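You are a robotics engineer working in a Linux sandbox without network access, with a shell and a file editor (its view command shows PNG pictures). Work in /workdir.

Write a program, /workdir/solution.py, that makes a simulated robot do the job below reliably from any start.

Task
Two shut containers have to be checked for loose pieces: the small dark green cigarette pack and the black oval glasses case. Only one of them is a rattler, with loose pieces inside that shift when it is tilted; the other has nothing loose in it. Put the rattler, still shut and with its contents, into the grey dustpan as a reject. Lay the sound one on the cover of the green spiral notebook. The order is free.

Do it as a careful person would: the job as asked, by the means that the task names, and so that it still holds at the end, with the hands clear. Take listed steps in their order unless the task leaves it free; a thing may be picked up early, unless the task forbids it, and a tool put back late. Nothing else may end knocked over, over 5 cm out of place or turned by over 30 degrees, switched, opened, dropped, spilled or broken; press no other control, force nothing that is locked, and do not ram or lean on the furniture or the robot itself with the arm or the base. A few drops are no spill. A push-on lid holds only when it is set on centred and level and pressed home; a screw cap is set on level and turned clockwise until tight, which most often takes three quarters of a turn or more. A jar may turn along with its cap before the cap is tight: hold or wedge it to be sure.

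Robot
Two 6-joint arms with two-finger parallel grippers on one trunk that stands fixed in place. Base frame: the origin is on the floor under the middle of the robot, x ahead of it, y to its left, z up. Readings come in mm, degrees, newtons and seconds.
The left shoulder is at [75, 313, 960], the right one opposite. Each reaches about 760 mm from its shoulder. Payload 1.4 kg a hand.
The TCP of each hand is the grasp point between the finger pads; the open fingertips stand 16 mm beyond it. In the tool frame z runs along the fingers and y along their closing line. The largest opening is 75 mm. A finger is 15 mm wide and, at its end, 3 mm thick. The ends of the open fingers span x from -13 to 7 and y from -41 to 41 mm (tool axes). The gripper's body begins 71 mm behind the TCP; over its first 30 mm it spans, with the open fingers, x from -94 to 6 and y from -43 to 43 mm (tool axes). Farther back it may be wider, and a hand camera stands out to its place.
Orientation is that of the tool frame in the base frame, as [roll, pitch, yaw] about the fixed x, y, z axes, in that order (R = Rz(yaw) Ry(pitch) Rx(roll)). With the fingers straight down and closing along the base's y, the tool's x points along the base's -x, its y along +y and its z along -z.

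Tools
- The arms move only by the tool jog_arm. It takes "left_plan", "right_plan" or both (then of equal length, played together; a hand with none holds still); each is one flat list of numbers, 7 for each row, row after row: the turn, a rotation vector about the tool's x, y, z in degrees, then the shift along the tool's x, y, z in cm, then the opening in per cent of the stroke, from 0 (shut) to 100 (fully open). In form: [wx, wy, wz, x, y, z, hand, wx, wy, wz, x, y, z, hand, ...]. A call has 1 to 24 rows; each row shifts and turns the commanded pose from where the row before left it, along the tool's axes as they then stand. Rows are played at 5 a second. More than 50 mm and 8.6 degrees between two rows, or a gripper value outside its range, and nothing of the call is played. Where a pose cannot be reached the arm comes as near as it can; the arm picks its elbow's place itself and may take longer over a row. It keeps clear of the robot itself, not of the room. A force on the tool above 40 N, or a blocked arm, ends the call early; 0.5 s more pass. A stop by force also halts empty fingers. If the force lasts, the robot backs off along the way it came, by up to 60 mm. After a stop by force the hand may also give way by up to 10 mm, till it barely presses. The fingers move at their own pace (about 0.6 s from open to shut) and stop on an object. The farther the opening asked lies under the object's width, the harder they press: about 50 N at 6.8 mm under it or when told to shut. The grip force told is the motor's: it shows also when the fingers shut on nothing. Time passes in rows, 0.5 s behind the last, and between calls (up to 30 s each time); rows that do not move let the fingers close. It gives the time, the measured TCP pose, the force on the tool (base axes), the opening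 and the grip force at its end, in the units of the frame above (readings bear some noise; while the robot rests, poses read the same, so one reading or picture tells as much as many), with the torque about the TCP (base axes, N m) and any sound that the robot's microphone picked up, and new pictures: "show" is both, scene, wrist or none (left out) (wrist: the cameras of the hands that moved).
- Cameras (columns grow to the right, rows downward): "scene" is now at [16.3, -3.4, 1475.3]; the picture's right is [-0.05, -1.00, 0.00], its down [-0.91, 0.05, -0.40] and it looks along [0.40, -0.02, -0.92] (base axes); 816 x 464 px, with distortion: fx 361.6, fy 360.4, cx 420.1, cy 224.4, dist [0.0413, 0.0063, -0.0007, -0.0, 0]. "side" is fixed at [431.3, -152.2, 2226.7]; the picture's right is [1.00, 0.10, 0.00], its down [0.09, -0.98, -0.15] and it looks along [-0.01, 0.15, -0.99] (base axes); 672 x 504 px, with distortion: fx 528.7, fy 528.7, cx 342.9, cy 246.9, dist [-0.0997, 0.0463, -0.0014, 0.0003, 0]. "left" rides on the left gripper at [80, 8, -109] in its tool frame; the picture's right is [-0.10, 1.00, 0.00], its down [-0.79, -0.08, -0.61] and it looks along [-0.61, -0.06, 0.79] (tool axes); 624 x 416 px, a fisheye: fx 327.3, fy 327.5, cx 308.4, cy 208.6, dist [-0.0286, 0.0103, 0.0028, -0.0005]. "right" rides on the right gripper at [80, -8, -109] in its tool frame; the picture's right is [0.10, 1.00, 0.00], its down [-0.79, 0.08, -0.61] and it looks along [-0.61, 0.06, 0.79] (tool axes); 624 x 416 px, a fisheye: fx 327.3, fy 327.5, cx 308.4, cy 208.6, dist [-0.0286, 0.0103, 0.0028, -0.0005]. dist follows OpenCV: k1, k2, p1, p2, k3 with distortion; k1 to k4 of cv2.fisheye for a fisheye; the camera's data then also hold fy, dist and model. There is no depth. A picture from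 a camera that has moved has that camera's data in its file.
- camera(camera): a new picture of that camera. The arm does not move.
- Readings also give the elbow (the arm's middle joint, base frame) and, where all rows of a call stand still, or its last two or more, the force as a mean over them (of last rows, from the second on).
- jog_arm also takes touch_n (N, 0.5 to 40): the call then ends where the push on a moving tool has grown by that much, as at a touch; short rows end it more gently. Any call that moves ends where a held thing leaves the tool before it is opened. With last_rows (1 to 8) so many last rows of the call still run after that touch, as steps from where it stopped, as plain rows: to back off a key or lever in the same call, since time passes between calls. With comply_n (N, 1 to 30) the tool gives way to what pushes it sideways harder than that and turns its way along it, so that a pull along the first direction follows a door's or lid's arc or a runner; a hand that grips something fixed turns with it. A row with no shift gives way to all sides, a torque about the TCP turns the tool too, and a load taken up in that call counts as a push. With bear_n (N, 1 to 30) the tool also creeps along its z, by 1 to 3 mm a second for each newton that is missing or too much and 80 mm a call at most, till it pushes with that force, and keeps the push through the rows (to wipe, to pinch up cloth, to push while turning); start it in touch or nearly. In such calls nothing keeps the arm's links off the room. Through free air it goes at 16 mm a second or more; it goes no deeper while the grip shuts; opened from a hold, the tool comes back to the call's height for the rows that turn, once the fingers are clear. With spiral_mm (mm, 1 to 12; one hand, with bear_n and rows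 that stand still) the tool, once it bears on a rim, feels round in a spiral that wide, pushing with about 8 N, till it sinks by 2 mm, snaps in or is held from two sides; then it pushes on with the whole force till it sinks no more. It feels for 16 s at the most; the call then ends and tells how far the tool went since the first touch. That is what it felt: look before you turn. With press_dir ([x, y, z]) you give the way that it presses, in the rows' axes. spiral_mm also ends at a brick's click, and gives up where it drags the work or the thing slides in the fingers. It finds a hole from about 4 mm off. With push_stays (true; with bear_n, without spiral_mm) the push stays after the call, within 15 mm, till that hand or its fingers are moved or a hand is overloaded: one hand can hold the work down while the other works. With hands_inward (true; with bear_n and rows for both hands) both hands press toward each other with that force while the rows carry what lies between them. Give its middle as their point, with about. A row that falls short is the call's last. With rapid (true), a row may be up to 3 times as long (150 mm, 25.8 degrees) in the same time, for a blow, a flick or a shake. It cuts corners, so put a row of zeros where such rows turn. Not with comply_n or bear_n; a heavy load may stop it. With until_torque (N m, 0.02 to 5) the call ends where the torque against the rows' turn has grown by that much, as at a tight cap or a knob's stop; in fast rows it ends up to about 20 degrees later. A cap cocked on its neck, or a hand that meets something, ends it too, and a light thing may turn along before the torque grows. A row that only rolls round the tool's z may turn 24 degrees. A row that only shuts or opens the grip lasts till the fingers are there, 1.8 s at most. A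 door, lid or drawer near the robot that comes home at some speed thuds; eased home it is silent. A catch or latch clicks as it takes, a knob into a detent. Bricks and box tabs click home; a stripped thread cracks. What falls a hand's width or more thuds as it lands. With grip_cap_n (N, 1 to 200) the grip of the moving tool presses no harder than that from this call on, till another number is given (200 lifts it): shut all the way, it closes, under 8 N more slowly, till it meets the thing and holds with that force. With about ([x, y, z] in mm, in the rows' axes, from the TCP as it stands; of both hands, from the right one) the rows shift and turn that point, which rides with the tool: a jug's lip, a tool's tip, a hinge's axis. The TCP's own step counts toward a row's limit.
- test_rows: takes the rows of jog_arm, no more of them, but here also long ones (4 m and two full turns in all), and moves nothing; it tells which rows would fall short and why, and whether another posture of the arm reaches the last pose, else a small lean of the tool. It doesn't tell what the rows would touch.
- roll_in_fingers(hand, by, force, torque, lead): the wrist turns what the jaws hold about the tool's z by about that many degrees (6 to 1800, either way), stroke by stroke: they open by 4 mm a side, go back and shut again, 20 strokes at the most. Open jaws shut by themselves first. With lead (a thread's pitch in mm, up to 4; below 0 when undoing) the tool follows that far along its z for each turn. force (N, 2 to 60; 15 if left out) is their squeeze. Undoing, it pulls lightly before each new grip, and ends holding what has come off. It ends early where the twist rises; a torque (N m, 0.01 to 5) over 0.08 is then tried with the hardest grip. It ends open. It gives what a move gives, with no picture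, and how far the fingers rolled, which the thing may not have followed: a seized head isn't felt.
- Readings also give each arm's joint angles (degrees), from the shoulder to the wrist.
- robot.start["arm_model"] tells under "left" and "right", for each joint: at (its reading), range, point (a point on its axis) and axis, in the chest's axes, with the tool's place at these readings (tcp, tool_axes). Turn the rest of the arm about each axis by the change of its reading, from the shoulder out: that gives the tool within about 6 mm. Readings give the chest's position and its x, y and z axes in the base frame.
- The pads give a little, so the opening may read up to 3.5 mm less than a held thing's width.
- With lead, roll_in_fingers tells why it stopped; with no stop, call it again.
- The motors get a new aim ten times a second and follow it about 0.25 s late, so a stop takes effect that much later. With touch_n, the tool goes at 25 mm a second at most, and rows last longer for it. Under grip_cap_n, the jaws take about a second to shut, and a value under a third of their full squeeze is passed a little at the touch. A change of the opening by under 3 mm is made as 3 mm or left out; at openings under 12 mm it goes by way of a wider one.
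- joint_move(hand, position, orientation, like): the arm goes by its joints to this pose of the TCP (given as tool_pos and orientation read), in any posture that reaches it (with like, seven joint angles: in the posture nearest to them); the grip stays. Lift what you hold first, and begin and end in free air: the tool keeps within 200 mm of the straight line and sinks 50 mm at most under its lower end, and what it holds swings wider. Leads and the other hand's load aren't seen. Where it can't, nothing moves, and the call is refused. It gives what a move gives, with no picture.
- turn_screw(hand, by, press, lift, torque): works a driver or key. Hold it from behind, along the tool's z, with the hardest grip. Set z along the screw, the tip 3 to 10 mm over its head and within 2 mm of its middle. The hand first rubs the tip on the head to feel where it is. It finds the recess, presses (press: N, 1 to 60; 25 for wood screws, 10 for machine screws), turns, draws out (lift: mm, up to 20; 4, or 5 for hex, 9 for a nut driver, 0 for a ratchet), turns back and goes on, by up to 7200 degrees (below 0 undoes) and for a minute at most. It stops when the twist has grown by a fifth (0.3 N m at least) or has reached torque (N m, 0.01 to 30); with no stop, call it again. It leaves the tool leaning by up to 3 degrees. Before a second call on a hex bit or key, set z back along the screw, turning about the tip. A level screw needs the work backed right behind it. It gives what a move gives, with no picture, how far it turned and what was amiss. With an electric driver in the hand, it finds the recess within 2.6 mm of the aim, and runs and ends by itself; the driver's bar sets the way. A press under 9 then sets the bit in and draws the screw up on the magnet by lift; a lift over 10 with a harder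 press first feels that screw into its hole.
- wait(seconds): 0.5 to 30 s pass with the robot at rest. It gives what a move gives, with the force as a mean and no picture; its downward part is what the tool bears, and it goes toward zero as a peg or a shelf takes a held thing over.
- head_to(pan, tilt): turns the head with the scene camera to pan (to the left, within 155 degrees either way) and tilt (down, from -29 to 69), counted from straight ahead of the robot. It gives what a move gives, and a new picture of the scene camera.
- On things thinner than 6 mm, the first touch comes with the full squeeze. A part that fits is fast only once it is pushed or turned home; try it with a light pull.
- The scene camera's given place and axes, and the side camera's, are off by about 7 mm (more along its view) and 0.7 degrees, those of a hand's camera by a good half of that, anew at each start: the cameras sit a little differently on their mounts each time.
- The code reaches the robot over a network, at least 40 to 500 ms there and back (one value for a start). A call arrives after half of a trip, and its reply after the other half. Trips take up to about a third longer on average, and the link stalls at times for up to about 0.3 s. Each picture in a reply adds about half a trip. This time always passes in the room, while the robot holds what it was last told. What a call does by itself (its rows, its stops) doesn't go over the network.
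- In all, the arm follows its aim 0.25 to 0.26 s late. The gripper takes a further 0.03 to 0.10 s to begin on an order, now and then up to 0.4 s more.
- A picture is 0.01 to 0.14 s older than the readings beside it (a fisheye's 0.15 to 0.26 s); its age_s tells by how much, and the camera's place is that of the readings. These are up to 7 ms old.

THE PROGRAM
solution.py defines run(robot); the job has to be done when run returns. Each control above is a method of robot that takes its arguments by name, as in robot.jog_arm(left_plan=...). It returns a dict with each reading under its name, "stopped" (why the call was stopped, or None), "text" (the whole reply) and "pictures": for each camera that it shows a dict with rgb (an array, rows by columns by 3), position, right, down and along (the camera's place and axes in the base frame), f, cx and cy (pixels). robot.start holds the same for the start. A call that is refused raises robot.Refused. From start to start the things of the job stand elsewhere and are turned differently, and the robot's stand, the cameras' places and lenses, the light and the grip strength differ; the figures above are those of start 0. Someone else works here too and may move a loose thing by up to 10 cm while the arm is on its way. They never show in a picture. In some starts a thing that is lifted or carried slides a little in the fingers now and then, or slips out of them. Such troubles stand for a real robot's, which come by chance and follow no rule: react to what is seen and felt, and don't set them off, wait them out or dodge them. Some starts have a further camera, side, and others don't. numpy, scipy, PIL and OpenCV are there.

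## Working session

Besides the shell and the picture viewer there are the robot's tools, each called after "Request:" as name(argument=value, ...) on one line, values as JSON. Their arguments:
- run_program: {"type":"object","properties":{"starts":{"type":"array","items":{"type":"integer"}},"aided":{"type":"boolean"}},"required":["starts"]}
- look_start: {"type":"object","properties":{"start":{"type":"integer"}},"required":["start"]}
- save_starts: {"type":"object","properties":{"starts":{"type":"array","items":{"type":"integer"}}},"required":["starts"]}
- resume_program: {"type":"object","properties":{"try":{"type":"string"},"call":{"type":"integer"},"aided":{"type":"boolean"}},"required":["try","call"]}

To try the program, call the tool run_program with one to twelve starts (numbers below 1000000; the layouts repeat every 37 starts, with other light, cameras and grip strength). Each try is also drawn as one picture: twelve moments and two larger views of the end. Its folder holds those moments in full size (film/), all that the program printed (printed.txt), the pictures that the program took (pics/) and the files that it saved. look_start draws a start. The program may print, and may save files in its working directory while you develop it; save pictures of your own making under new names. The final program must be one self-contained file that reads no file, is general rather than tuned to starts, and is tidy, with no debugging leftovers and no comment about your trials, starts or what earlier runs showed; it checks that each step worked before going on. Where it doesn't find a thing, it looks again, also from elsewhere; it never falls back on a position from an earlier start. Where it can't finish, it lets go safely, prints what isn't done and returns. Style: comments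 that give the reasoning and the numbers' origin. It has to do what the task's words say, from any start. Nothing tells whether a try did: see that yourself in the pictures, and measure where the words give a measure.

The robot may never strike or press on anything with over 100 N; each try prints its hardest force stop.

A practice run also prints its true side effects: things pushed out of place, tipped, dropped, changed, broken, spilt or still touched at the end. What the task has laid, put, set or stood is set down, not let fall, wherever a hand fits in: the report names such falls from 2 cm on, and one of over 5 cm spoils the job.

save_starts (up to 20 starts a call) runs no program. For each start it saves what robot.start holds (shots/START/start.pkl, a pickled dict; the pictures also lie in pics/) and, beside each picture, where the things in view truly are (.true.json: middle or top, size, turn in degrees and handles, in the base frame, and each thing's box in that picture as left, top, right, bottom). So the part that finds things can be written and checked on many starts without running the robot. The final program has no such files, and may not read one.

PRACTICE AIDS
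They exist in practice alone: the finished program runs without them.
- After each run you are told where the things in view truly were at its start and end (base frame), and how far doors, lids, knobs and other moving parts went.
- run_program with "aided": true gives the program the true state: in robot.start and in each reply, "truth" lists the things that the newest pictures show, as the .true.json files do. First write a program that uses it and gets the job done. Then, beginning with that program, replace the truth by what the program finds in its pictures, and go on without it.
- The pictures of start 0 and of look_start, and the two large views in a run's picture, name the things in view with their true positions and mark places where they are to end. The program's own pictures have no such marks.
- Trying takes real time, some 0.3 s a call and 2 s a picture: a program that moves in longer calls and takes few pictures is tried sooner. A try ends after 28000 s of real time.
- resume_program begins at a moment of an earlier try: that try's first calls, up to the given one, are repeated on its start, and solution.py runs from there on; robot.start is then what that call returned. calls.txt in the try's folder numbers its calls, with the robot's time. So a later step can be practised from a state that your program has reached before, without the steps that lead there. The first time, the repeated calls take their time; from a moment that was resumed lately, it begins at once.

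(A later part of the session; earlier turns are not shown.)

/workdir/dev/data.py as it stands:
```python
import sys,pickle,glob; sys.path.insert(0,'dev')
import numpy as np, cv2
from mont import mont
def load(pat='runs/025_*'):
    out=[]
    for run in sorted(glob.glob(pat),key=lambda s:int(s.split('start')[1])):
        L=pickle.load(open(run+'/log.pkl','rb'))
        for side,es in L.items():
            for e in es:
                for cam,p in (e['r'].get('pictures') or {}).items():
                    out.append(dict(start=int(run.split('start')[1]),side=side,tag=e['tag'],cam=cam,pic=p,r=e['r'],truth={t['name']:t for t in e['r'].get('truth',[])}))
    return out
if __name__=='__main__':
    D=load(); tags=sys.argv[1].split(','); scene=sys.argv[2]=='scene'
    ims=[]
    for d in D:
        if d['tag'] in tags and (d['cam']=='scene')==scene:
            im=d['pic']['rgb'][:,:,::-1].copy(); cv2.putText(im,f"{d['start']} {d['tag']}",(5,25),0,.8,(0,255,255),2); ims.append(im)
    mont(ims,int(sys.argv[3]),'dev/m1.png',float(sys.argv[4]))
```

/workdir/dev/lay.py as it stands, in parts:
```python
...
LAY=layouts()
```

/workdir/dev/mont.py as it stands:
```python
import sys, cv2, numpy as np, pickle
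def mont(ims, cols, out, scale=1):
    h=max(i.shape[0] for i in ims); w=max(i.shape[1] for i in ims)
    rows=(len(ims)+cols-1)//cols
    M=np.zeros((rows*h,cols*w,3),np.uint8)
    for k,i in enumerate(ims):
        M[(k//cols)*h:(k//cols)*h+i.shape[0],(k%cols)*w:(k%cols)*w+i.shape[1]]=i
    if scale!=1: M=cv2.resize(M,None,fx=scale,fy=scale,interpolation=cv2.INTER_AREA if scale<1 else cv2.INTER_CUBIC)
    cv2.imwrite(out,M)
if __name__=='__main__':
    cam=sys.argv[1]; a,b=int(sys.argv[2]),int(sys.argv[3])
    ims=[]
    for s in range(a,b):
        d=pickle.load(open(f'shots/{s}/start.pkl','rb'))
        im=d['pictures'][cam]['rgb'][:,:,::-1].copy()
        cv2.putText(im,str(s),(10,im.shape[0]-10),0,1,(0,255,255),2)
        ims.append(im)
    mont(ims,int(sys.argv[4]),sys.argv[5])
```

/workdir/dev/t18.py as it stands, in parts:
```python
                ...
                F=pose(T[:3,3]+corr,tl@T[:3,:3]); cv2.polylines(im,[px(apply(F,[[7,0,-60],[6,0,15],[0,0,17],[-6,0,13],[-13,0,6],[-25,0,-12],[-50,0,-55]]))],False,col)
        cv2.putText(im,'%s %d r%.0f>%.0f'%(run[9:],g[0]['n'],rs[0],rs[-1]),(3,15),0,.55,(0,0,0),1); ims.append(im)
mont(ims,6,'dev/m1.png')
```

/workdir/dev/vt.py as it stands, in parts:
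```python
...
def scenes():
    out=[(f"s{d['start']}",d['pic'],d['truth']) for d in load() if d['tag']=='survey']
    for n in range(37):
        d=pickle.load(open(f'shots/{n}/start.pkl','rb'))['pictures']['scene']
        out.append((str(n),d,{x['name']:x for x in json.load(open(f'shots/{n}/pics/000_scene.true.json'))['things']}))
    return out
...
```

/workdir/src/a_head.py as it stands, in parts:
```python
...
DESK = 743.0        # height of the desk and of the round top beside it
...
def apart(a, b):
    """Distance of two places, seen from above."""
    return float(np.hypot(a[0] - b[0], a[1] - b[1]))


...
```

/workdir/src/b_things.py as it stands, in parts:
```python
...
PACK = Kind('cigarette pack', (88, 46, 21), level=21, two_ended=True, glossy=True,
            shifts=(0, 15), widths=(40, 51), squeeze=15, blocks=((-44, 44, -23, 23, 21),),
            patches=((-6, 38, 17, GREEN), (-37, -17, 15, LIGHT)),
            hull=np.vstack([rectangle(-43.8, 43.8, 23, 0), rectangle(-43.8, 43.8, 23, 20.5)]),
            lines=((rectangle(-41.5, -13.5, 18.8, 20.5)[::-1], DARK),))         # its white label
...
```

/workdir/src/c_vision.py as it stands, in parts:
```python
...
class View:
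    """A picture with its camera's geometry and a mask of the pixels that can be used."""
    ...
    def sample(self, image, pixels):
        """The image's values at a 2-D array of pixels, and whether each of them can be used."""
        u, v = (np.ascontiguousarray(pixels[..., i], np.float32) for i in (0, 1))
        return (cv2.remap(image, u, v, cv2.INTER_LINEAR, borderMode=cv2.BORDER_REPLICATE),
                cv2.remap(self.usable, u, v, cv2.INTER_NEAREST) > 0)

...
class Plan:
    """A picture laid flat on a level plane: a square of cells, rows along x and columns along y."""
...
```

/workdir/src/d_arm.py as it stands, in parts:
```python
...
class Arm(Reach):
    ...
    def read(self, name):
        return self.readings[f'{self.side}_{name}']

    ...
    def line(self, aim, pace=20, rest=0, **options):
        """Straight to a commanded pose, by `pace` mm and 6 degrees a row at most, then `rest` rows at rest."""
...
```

```bash
cd /workdir; cat dev/tail.py dev/tr.sh dev/sub.py dev/lay.py dev/e19.py dev/t9.py; nproc
```

```text
# ---- development logging (not part of the final program)
import pickle as _pickle, time as _time
_LOG = []
def _say(*a):
    with open('trace.txt', 'a') as f: print(*a, file=f)
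def _n(v, d=0): return '[' + ' '.join('%.*f' % (d, x) for x in np.ravel(v)) + ']'
def _th(t): return '%s %s %.0f' % (t.kind.name.split()[-1], _n(t.place), np.degrees(wrap(t.yaw)))
_PH = ['']; _CUR = ['']
class _Robot:
    def __init__(s, r): s.r = r; s.start = r.start; s.Refused = r.Refused; s.n = 0; _LOG.append(dict(call='start', r=r.start, ph='', n=0))
    def __getattr__(s, name):
        def call(**k):
            s.n += 1; r = getattr(s.r, name)(**k); _LOG.append(dict(call=name, k=k, r=r, ph=_PH[-1], n=s.n)); _Robot.last = s.n; return r
        return call
def _truth():
    for e in _LOG[::-1]:
        if e['r'].get('pictures'): return {t['name']: t for t in e['r'].get('truth') or []}
def _wrap(name, after=None, owner=None):
    f = getattr(owner, name) if owner else globals()[name]
    def g(*a, **k):
        for x in a:
            if isinstance(x, Thing) and not after: _CUR[0] = x.kind.name
        if not after: _PH.append(name); _say('==', name, *[_th(x) for x in a if isinstance(x, Thing)])
        try: out = f(*a, **k)
        except Trouble as t:
            if not after: _say('!!', name, t)
            raise
        finally:
            if not after: _PH.pop()
        if after: after(out, *a, **k)
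        elif isinstance(out, float): _say('  ->', round(out, 2))
        return out
    setattr(owner, name, g) if owner else globals().__setitem__(name, g)
def _sight(s, view, *a, **k):
    t = _truth().get(s.thing.kind.name); _LOG[-1].setdefault('sight', []).append((s.thing.kind.name, s.thing.place, s.thing.yaw, s.tilt, s.seen, s.quality))
    _say('   see', _th(s.thing), 'q%.2f s%.2f' % (s.quality, s.seen), _n(Rotation.from_matrix(s.tilt).as_rotvec(degrees=True)[:2], 1), 'TRUE %s %s t%s' % (_n(t['centre']), t['yaw'], t['tilt']) if t else '')
_play = Arm.play
def _logged(a, path, *x, **k):
    try: _play(a, path, *x, **k)
    finally:
        r = a.readings; _LOG[-1].update(side=a.side, aim=a.aim, load=a.load and a.load.name, grip=a.grip, mount=a.mount, offset=a.offset)
        _say('%d %s t%.1f n%d at%s err%s e%.0f F%s w%.1f g%.0f' % (_Robot.last, a.side[0], r['time_s'], len(path), _n(a.tool[:3, 3]), _n(a.tool[:3, 3] - a.aim[:3, 3]), a.read('joint angles')[3], _n(a.read('contact_force')), a.read('width'), a.read('grasp_force')), (lambda t: 'T%s t%s' % (_n(t['centre']), t['tilt']) if t else '')(_tr(_CUR[0])), r.get('heard') or '', (r['stopped'] or '')[:150])
Arm.play = _logged
for _f in ('find_from_afar', 'find_from_hand'): _wrap(_f, _sight)
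for _f in ('pull_in', 'pick_up', 'lower'): _wrap(_f)
for _f in ('survey', 'recover'): _wrap(_f, None, Job)
def _tr(name):
    for e in _LOG[::-1]:
        for t in e['r'].get('truth') or []:
            if t['name'] == name: return t
def _sunk(out, arm):
    t = _tr(arm.load.name)
    _say('   held', _n(arm.grip[:3, 3], 1), out, 'TRUE dz %.0f t%s' % (arm.tool[2, 3] - t['centre'][2] + arm.load.size[2] / 2, t['tilt']) if t else '')
_wrap('has_slid', _sunk)
_wrap('strap_side', lambda out, *a: _say('   strap %.2f' % out))
_wrap('tilt', lambda out, c, *a: _say('   check', _n(c.shifts, 3), c.sounds, c.done), Check)
_wrap('goals_have_moved', lambda out, j, a: _say('   goals moved', out), Job)
_wrap('plan', lambda out, j, k: _say('   plan', out[0].side, 'lean %.0f shift %.0f' % (np.degrees(np.arccos(-out[1][2, 2])), np.hypot(*out[1][:2, 3])), _th(out[2])), Job)
_run = run
def run(robot):
    try: _run(_Robot(robot))
    finally: _pickle.dump(_LOG, open('log.pkl', 'wb'))
#!/bin/sh
# tr.sh RUN FROM TO : trace lines
grep -v "see notebook\|see dustpan" runs/$1/trace.txt | cut -c1-${4:-140} | awk -v a=$2 -v b=$3 '$1 ~ /^[0-9]+$/ {n=$1} n>=a && n<=b'
def sub(path, *pairs):
    s=open(path).read()
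    for a,b in pairs:
        assert s.count(a)==1,(path,a,s.count(a))
        s=s.replace(a,b)
    open(path,'w').write(s)
exec(open('dev/vt.py').read()); exec(open('src/d_arm.py').read())
def layouts():
    out={}
    for n in range(37):
        t={}
        for f in glob.glob(f'shots/{n}/pics/*.true.json')+glob.glob(f'shots/{n+37}/pics/*.true.json'):
            for x in json.load(open(f))['things']: t[x['name']]=x
        out[n]={k:true_thing(k,t[k.name]) for k in KINDS if k.name in t}
    return out
LAY=layouts()


def run(robot):
    robot=_Robot(robot)
    try:
        J=Job(robot); arm=J.arms[0]; J.survey(); out=[]
        # pack on its side, then on its back
        t,oth=J.seen_by(arm,PACK)
        while not holds_on(arm,t,oth): pull_in(arm,t,oth); J.survey(); t,oth=J.seen_by(arm,PACK)
        g=min(holds_on(arm,t,oth),key=lambda x:x[0])[1]
        pick_up(arm,t,g)
        place=max(J.spots,key=lambda s:s[1]-apart(s[0],[430,280])/3)[0]+arm.offset
        arm.swing(pose(place+110*UP,facing(0,rad(15))))
        T=pose(place+60*UP,turn(0,rad(65))@facing(0,rad(15))); arm.swing(T); arm.load=None; arm.line(shifted(T,-17*UP)); arm.opening=75; arm.play([arm.aim]*3,show=True); arm.rise(80)
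        def looks():
            p=np.array(_tr(PACK.name)['centre']); p[2]=DESK
            for d,l in ((110,10),(50,10),(60,35)):
                ax=facing(0,rad(l)); arm.swing(pose(p+30*UP-d*ax[:,2],ax),rest=1,show=True)
            arm.park(); robot.head_to(pan=5,tilt=55); return p
        p=looks()
        ax=facing(0,rad(10)); arm.swing(pose(p+120*UP,ax)); arm.move(pose(p+48*UP,ax),pace=10)
        arm.line(shifted(arm.aim,[0,55,0]),pace=8); arm.rise(80); looks()
        # reach
        for el,lean,yaw in ((36,66,13),(33,68,13),(30,68,13)):
            for roll in (90,-90):
                arm.opening=0; Reach.LOW[2]=rad(el); best=None
                for r in np.arange(780,700,-1.):
                    tip=arm.root*[1,1,0]+[r,0,DESK+40]
                    for s in (1,-1):
                        ax=facing(rad(s*yaw),rad(lean),rad(roll)); T=pose(tip-ax@TIP,ax)
                        if best is None and arm.slack(T)>0: best=T; _say('reach',el,lean,yaw*s,roll,r)
                arm.swing(shifted(best,[-40,0,40])); arm.line(best,pace=10,show=True); arm.line(shifted(best,[-3,25,0]),pace=8); arm.line(shifted(best,[-40,40,0]),pace=8); arm.rise(50)
    except Trouble as e: _say('TROUBLE',e)
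    finally: _pickle.dump(_LOG, open('log.pkl', 'wb'))
exec(open('dev/lay.py').read()); exec(open('src/e_plan.py').read())
np.set_printoptions(precision=0,suppress=True,linewidth=200)
L,R=Reach('left'),Reach('right')
def gd(g): return 'lean%.0f s%.0f'%(np.degrees(np.arccos(-g[2,2])),np.hypot(g[0,3],g[1,3]))
for n,t in LAY.items():
    t0=time.time(); out=[]
    oth=lambda *k:[v for kk,v in t.items() if kk not in k]
    B=berths_on(t[NOTEBOOK],CASE); best=(np.inf,)
    for c,g in holds_on(L,t[CASE],oth(CASE)):
        c2,b=best_berth(L,g,B,oth(CASE))
        if c+c2<best[0]: best=(c+c2,g,b)
    out.append('c%.1f %s m%.0f'%(best[0],gd(best[1]),margin(footprint(best[2]),t[NOTEBOOK])))
    L.grip,L.load=best[1],CASE; L.aim=shifted(t[CASE].frame@best[1],80*UP)
    try: p=tilting_poses(L,.3*t[CASE].place+.7*best[2].place); out.append(str(np.array([x[2,3] for x in p])))
    except Exception as e: out.append(str(e))
    print(n,' '.join(out),end=' | ' if n%2==0 else '\n')
2
```

```bash
cd /workdir; cat dev/lp.py; dev/tr.sh 035_start12 10 70 130; python dev/lp.py 035_start12 14 16 17 18 20 24 25 28
```

```text
# montage of logged pictures: lp.py RUN n1 n2 ...
import sys,pickle; sys.path.insert(0,'dev')
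from mont import *
L=pickle.load(open(f'runs/{sys.argv[1]}/log.pkl','rb')); ims=[]
for n in map(int,sys.argv[2:]):
    for e in L:
        if e['n']==n:
            for c,p in (e['r'].get('pictures') or {}).items():
                im=np.ascontiguousarray(p['rgb'][:,:,::-1]); im=cv2.LUT(im,np.uint8(255*(np.arange(256)/255)**.7))
                if c=='scene': im=np.ascontiguousarray(im[:416,96:720])
                cv2.putText(im,f'{n} {c}',(5,400),0,.7,(0,255,255),2); ims.append(im)
mont(ims,3 if len(ims)>4 else 2,'dev/m1.png')
10 l t21.4 n7 at[463 296 855] err[2 1 -2] e95 F[6 1 0] w45.6 g15 T[456 298 847] t5  
11 l t23.6 n8 at[460 295 810] err[-1 0 3] e83 F[-3 2 2] w45.6 g15 T[458 307 806] t65  
12 l t24.4 n1 at[460 295 794] err[-1 0 3] e83 F[-1 1 2] w45.6 g15 T[458 307 790] t65  
13 l t25.8 n3 at[460 295 793] err[-1 1 3] e82 F[-4 1 1] w74.9 g0 T[462 326 753] t0  
14 l t27.4 n5 at[460 296 863] err[-2 1 -8] e80 F[2 0 -4] w74.9 g0 T[462 326 753] t0  
15 l t29.6 n8 at[442 326 877] err[-0 0 -4] e92 F[4 0 1] w74.9 g0 T[462 326 753] t0  
16 l t30.8 n3 at[453 326 832] err[-0 0 9] e96 F[-0 -1 2] w74.9 g0 T[462 326 753] t0  
17 l t32.2 n4 at[427 326 824] err[-0 -0 2] e132 F[4 -0 -1] w74.9 g0 T[462 326 753] t0  
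18 l t34.5 n8 at[147 567 1002] err[-0 -0 -1] e87 F[-0 -0 -3] w74.9 g0 T[462 326 753] t0  
20 l t38.0 n9 at[462 324 868] err[0 -2 5] e88 F[-5 -0 0] w74.9 g0 T[462 326 753] t0  
21 l t40.2 n8 at[464 327 793] err[2 -2 6] e95 F[0 -0 4] w74.9 g0 T[462 326 753] t0  
22 l t42.2 n7 at[462 384 790] err[1 1 3] e93 F[-7 -2 1] w74.9 g0 T[462 326 753] t0  
23 l t43.8 n5 at[459 383 859] err[-3 -0 -8] e85 F[0 -1 -2] w74.9 g0 T[462 326 753] t0  
24 l t45.0 n3 at[442 323 880] err[-1 -3 -1] e92 F[2 -0 -0] w74.9 g0 T[462 326 753] t0  
25 l t46.2 n3 at[453 326 828] err[-0 0 6] e96 F[2 -0 2] w74.9 g0 T[462 326 753] t0  
26 l t47.7 n4 at[425 326 820] err[-3 -0 -2] e133 F[4 1 -2] w74.9 g0 T[462 326 753] t0  
27 l t49.9 n8 at[148 567 999] err[2 -1 -5] e88 F[0 -0 -2] w74.9 g0 T[462 326 753] t0  
reach 36 66 -13 90 762.0
29 l t55.2 n15 at[765 300 834] err[-2 -2 4] e68 F[-6 0 -0] w14.8 g0 T[462 326 753] t0  
30 l t57.0 n6 at[806 301 794] err[-1 -1 4] e38 F[-17 0 4] w0.0 g0 T[462 326 753] t0  
31 l t58.5 n4 at[801 325 782] err[-3 -3 -8] e39 F[8 0 -3] w0.0 g0 T[462 326 753] t0  
32 l t60.1 n5 at[762 342 778] err[-4 -1 -12] e64 F[8 -0 -5] w0.0 g0 T[462 326 753] t0  
33 l t61.2 n3 at[767 343 830] err[-0 0 -10] e65 F[8 -0 -4] w0.0 g0 T[462 326 753] t0  
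reach 36 66 13 -90 762.0
34 l t64.9 n15 at[766 299 836] err[-1 1 6] e67 F[-4 1 2] w0.0 g0 T[462 326 753] t0  
35 l t66.8 n6 at[807 299 800] err[0 2 10] e38 F[-18 0 5] w0.0 g0 T[462 326 753] t0  
36 l t68.2 n4 at[800 321 783] err[-4 -1 -7] e40 F[3 1 -2] w0.0 g0 T[462 326 753] t0  
37 l t69.8 n5 at[763 336 778] err[-4 -1 -12] e64 F[13 0 -6] w0.0 g0 T[462 326 753] t0  
38 l t71.0 n3 at[766 336 833] err[-1 -1 -7] e66 F[12 2 -6] w0.0 g0 T[462 326 753] t0  
reach 33 68 -13 90 766.0
39 l t74.6 n15 at[769 306 833] err[-2 4 4] e67 F[-7 1 3] w0.0 g0 T[462 326 753] t0  
40 l t76.4 n6 at[808 305 792] err[-2 3 3] e37 F[-16 -0 4] w0.0 g0 T[462 326 753] t0  
41 l t77.8 n4 at[806 326 785] err[-1 -2 -5] e37 F[4 -0 -2] w0.0 g0 T[462 326 753] t0  
42 l t79.4 n5 at[765 342 777] err[-5 -0 -13] e63 F[9 0 -5] w0.0 g0 T[462 326 753] t0  
43 l t80.6 n3 at[770 342 833] err[-1 -1 -6] e66 F[8 1 -3] w0.0 g0 T[462 326 753] t0  
reach 33 68 13 -90 766.0
44 l t84.2 n15 at[769 301 835] err[-1 3 5] e67 F[-3 0 3] w0.0 g0 T[462 326 753] t0  
45 l t86.0 n6 at[810 300 795] err[0 2 6] e35 F[-16 0 5] w0.0 g0 T[462 326 753] t0  
46 l t87.4 n4 at[803 322 777] err[-5 -0 -13] e38 F[16 0 -8] w0.0 g0 T[462 326 753] t0  
47 l t89.0 n5 at[767 336 778] err[-3 -2 -12] e62 F[9 0 -4] w0.0 g0 T[462 326 753] t0  
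48 l t90.2 n3 at[772 337 834] err[2 -0 -5] e64 F[7 0 -3] w0.0 g0 T[462 326 753] t0  
reach 30 68 -13 90 768.0
49 l t93.8 n15 at[771 307 834] err[-1 4 5] e66 F[-6 0 3] w0.0 g0 T[462 326 753] t0  
50 l t95.6 n6 at[812 306 798] err[-0 3 8] e34 F[-16 0 5] w0.0 g0 T[462 326 753] t0  
51 l t97.0 n4 at[808 327 783] err[-2 -0 -6] e35 F[7 0 -2] w0.0 g0 T[462 326 753] t0  
52 l t98.7 n5 at[768 343 776] err[-4 0 -14] e62 F[13 -1 -7] w0.0 g0 T[462 326 753] t0  
53 l t99.8 n3 at[771 343 832] err[-1 0 -7] e65 F[7 -0 -4] w0.0 g0 T[462 326 753] t0  
reach 30 68 13 -90 768.0
54 l t103.5 n15 at[771 298 835] err[-1 1 5] e66 F[-8 1 2] w0.0 g0 T[462 326 753] t0  
55 l t105.3 n6 at[812 298 796] err[-1 1 7] e34 F[-16 -1 4] w0.0 g0 T[462 326 753] t0  
56 l t106.7 n4 at[803 322 771] err[-7 -0 -18] e36 F[11 1 -5] w0.0 g0 T[462 326 753] t0  
57 l t108.3 n5 at[769 336 778] err[-3 -2 -12] e61 F[8 0 -5] w0.0 g0 T[462 326 753] t0  
58 l t109.5 n3 at[772 336 836] err[-1 -1 -3] e64 F[7 -0 -4] w0.0 g0 T[462 326 753] t0  
```

View /workdir/dev/m1.png

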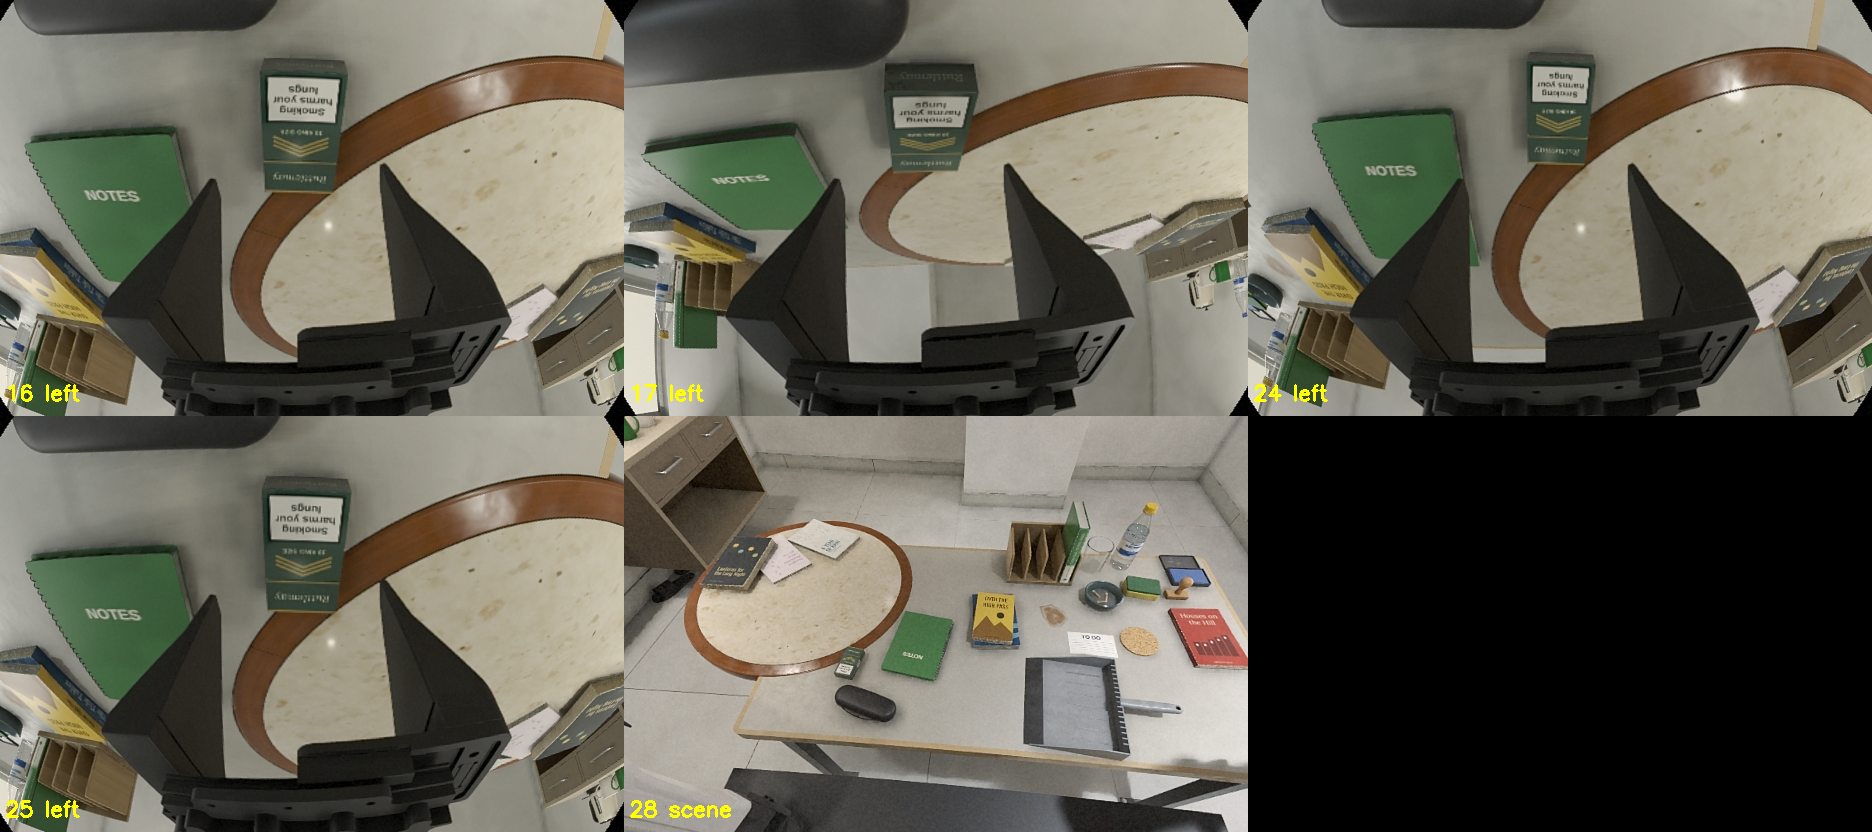

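```bash
cd /workdir
cat dev/vt.py | head -40; cat dev/mont.py; cat > dev/t20.py <<'E'
exec(open('dev/lay.py').read())
import sys; sys.path.insert(0,'dev')
from mont import *
ims=[]
for n in map(int,sys.argv[1:]):
    S=pickle.load(open(f'shots/{n}/start.pkl','rb')); v=View(S['pictures']['scene'])
    P=Plan(v,np.array([560.,480,DESK]),420,1.9)
    im=v.sample(np.ascontiguousarray(S['pictures']['scene']['rgb'][:,:,::-1]),P.pixels)[0][::-1,::-1].copy()
    px=lambda p:(int((900-p[1])/1.9),int((980-p[0])/1.9))
    t=LAY[n][PACK]
    cv2.line(im,px(t.place),px([60,300]),(0,0,255),1); cv2.circle(im,px([60,300]),int(765/1.9),(255,0,0),1); cv2.circle(im,px([60,300]),int(540/1.9),(255,0,0),1)
    cv2.putText(im,'%d r%.0f'%(n,apart(t.place,[60,300])),(5,430),0,.7,(0,255,255),2); ims.append(im)
mont(ims,4,'dev/m1.png')
E
python dev/t20.py 21 25 27 30 34 35 6 14 36 0 5 16
```

```text
import sys,pickle,json,glob,time; sys.path.insert(0,'dev')
exec(''.join(open(f).read() for f in sorted(glob.glob('src/[a-c]_*.py'))))
from data import load; from mont import mont
KINDS=[PACK,CASE,NOTEBOOK,DUSTPAN]
def true_thing(kind,t):
    yaw=rad(t['yaw']+(90 if kind in(PACK,NOTEBOOK) else 0)); p=np.array([*t['centre'][:2],t['foot_top_z'][0]])
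    if kind is CASE and abs(p[2]-DESK)<3: p[2]=DESK
    return Thing(kind,p+turn(2,yaw)[:,0]*{PACK:6,DUSTPAN:64.5}.get(kind,0),yaw)
def draw(im,view,s,pivot=None,col=(0,255,255),k=1,off=(0,0)):
    F=s.thing.frame if pivot is None else pose(pivot-s.tilt.T@pivot,s.tilt.T)@s.thing.frame
    a,b,_=edges_of(s.thing.kind,apply(np.linalg.inv(F),view.place),80)
    for u in (view.pixels(apply(F,a))-off+.5)*k: cv2.circle(im,(int(u[0]),int(u[1])),1,col,-1)
def err(a,b):
    dy=wrap(a.yaw-b.yaw) if a.kind.two_ended else wrap(2*(a.yaw-b.yaw))/2
    return np.r_[a.place-b.place,np.degrees(dy)]
def scenes():
    out=[(f"s{d['start']}",d['pic'],d['truth']) for d in load() if d['tag']=='survey']
    for n in range(37):
        d=pickle.load(open(f'shots/{n}/start.pkl','rb'))['pictures']['scene']
        out.append((str(n),d,{x['name']:x for x in json.load(open(f'shots/{n}/pics/000_scene.true.json'))['things']}))
    return out
def tool_of(r,side): return pose(r[side+'_tool_pos'],Rotation.from_euler('xyz',r[side+'_orientation'],degrees=True).as_matrix())
def wrist_views(tags,D=None):
    D=D or load(); M={}; out=[]
    for d in D:
        if d['cam']!='scene' and d['r'][d['cam']+'_width']>73:
            m,q=fit_mount(View(d['pic']),tool_of(d['r'],d['cam'])); key=d['start'],d['cam']
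            M.setdefault(key,[]).append((q,m))
    for d in D:
        if d['cam']!='scene' and d['tag'] in tags:
            v=View(d['pic']); T=tool_of(d['r'],d['cam']); v.place=v.place-T[:3,:3]@max(M[d['start'],d['cam']],key=lambda x:x[0])[1]
            hide_hand(v,T,d['r'][d['cam']+'_width']); out.append((d,v,T))
    return out,M
import sys, cv2, numpy as np, pickle
def mont(ims, cols, out, scale=1):
    h=max(i.shape[0] for i in ims); w=max(i.shape[1] for i in ims)
    rows=(len(ims)+cols-1)//cols
    M=np.zeros((rows*h,cols*w,3),np.uint8)
    for k,i in enumerate(ims):
        M[(k//cols)*h:(k//cols)*h+i.shape[0],(k%cols)*w:(k%cols)*w+i.shape[1]]=i
    if scale!=1: M=cv2.resize(M,None,fx=scale,fy=scale,interpolation=cv2.INTER_AREA if scale<1 else cv2.INTER_CUBIC)
    cv2.imwrite(out,M)
if __name__=='__main__':
    cam=sys.argv[1]; a,b=int(sys.argv[2]),int(sys.argv[3])
    ims=[]
    for s in range(a,b):
        d=pickle.load(open(f'shots/{s}/start.pkl','rb'))
        im=d['pictures'][cam]['rgb'][:,:,::-1].copy()
        cv2.putText(im,str(s),(10,im.shape[0]-10),0,1,(0,255,255),2)
        ims.append(im)
    mont(ims,int(sys.argv[4]),sys.argv[5])
```

View /workdir/dev/m1.png

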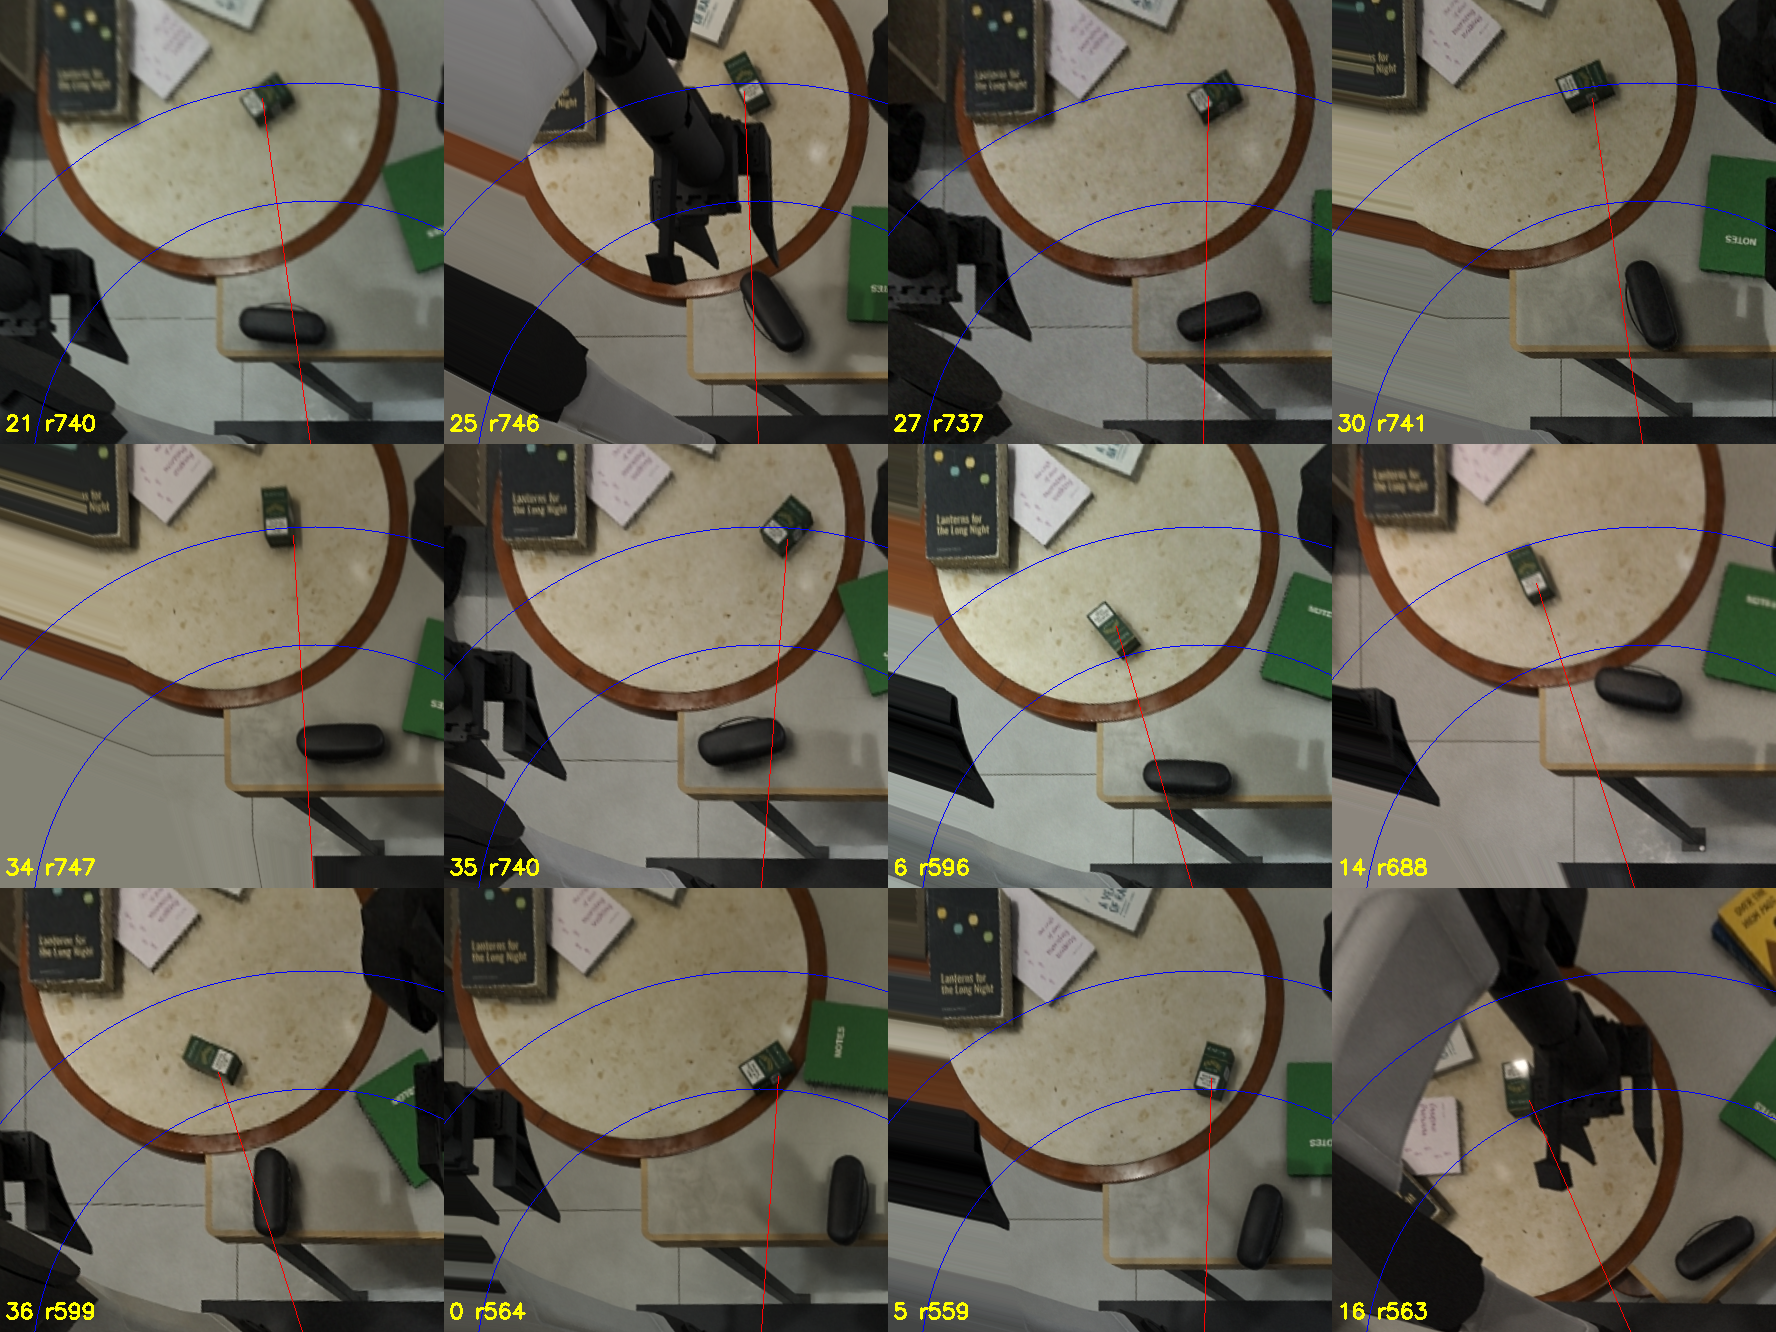

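```bash
cd /workdir; cat dev/t18.py; ls runs | tail -32 | tr '\n' ' '; python dev/t18.py 033_start21 033_start25
```

```text
# plot strokes: t18.py RUN...
exec(open('dev/vt.py').read()); exec(open('src/d_arm.py').read())
ims=[]
for run in sys.argv[1:]:
    L=pickle.load(open(f'runs/{run}/log.pkl','rb')); groups=[]; last=-9
    for e in L:
        if e['ph']=='pull_in' and 'side' in e:
            if e['n']!=last+1: groups.append([])
            groups[-1].append(e); last=e['n']
    for g in groups[:7]:
        im=np.full((300,300,3),255,np.uint8); c0=None; corr=np.zeros(3); rs=[]
        for k,e in enumerate(g):
            r=e['r']; t=[x for x in r.get('truth') or [] if x['name']==PACK.name]
            if not t: continue
            P=true_thing(PACK,t[0]); T=tool_of(r,e['side']); root=Reach(e['side']).root; rs.append(apart(P.place,root))
            if c0 is None: c0=P.place; A=turn(2,-bearing(c0-root))
            px=lambda p:np.int32((((np.atleast_2d(p)-c0)@A.T)[:,[1,0]]*-1.5+[150,100]))
            tilt=np.eye(3)
            if e.get('sight'): corr=P.place-e['sight'][-1][1]; tl=e['sight'][-1][3]
            col=[(0,0,0),(0,0,0),(255,0,0),(0,160,0),(0,0,255),(200,0,200),(0,200,200),(99,99,99)][min(k,7)]
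            cv2.polylines(im,[px(apply(P.frame,rectangle(-44,44,23,0)))],True,col)
            if T[2,3]<790:
                F=pose(T[:3,3]+corr,tl@T[:3,:3]); cv2.polylines(im,[px(apply(F,[[7,0,-60],[6,0,15],[0,0,17],[-6,0,13],[-13,0,6],[-25,0,-12],[-50,0,-55]]))],False,col)
        cv2.putText(im,'%s %d r%.0f>%.0f'%(run[9:],g[0]['n'],rs[0],rs[-1]),(3,15),0,.55,(0,0,0),1); ims.append(im)
mont(ims,6,'dev/m1.png')
025_start1 025_start14 025_start16 025_start19 025_start3 025_start5 025_start8 025_start9 026_start14 026_start9 027_start14 027_start9 028_start6 029_start1 029_start34 030_start19 030_start5 031_start16 031_start19 031_start34 031_start5 032_start1 032_start12 033_start0 033_start16 033_start18 033_start21 033_start25 033_start5 034_start4 035_start12 035_start4 
```

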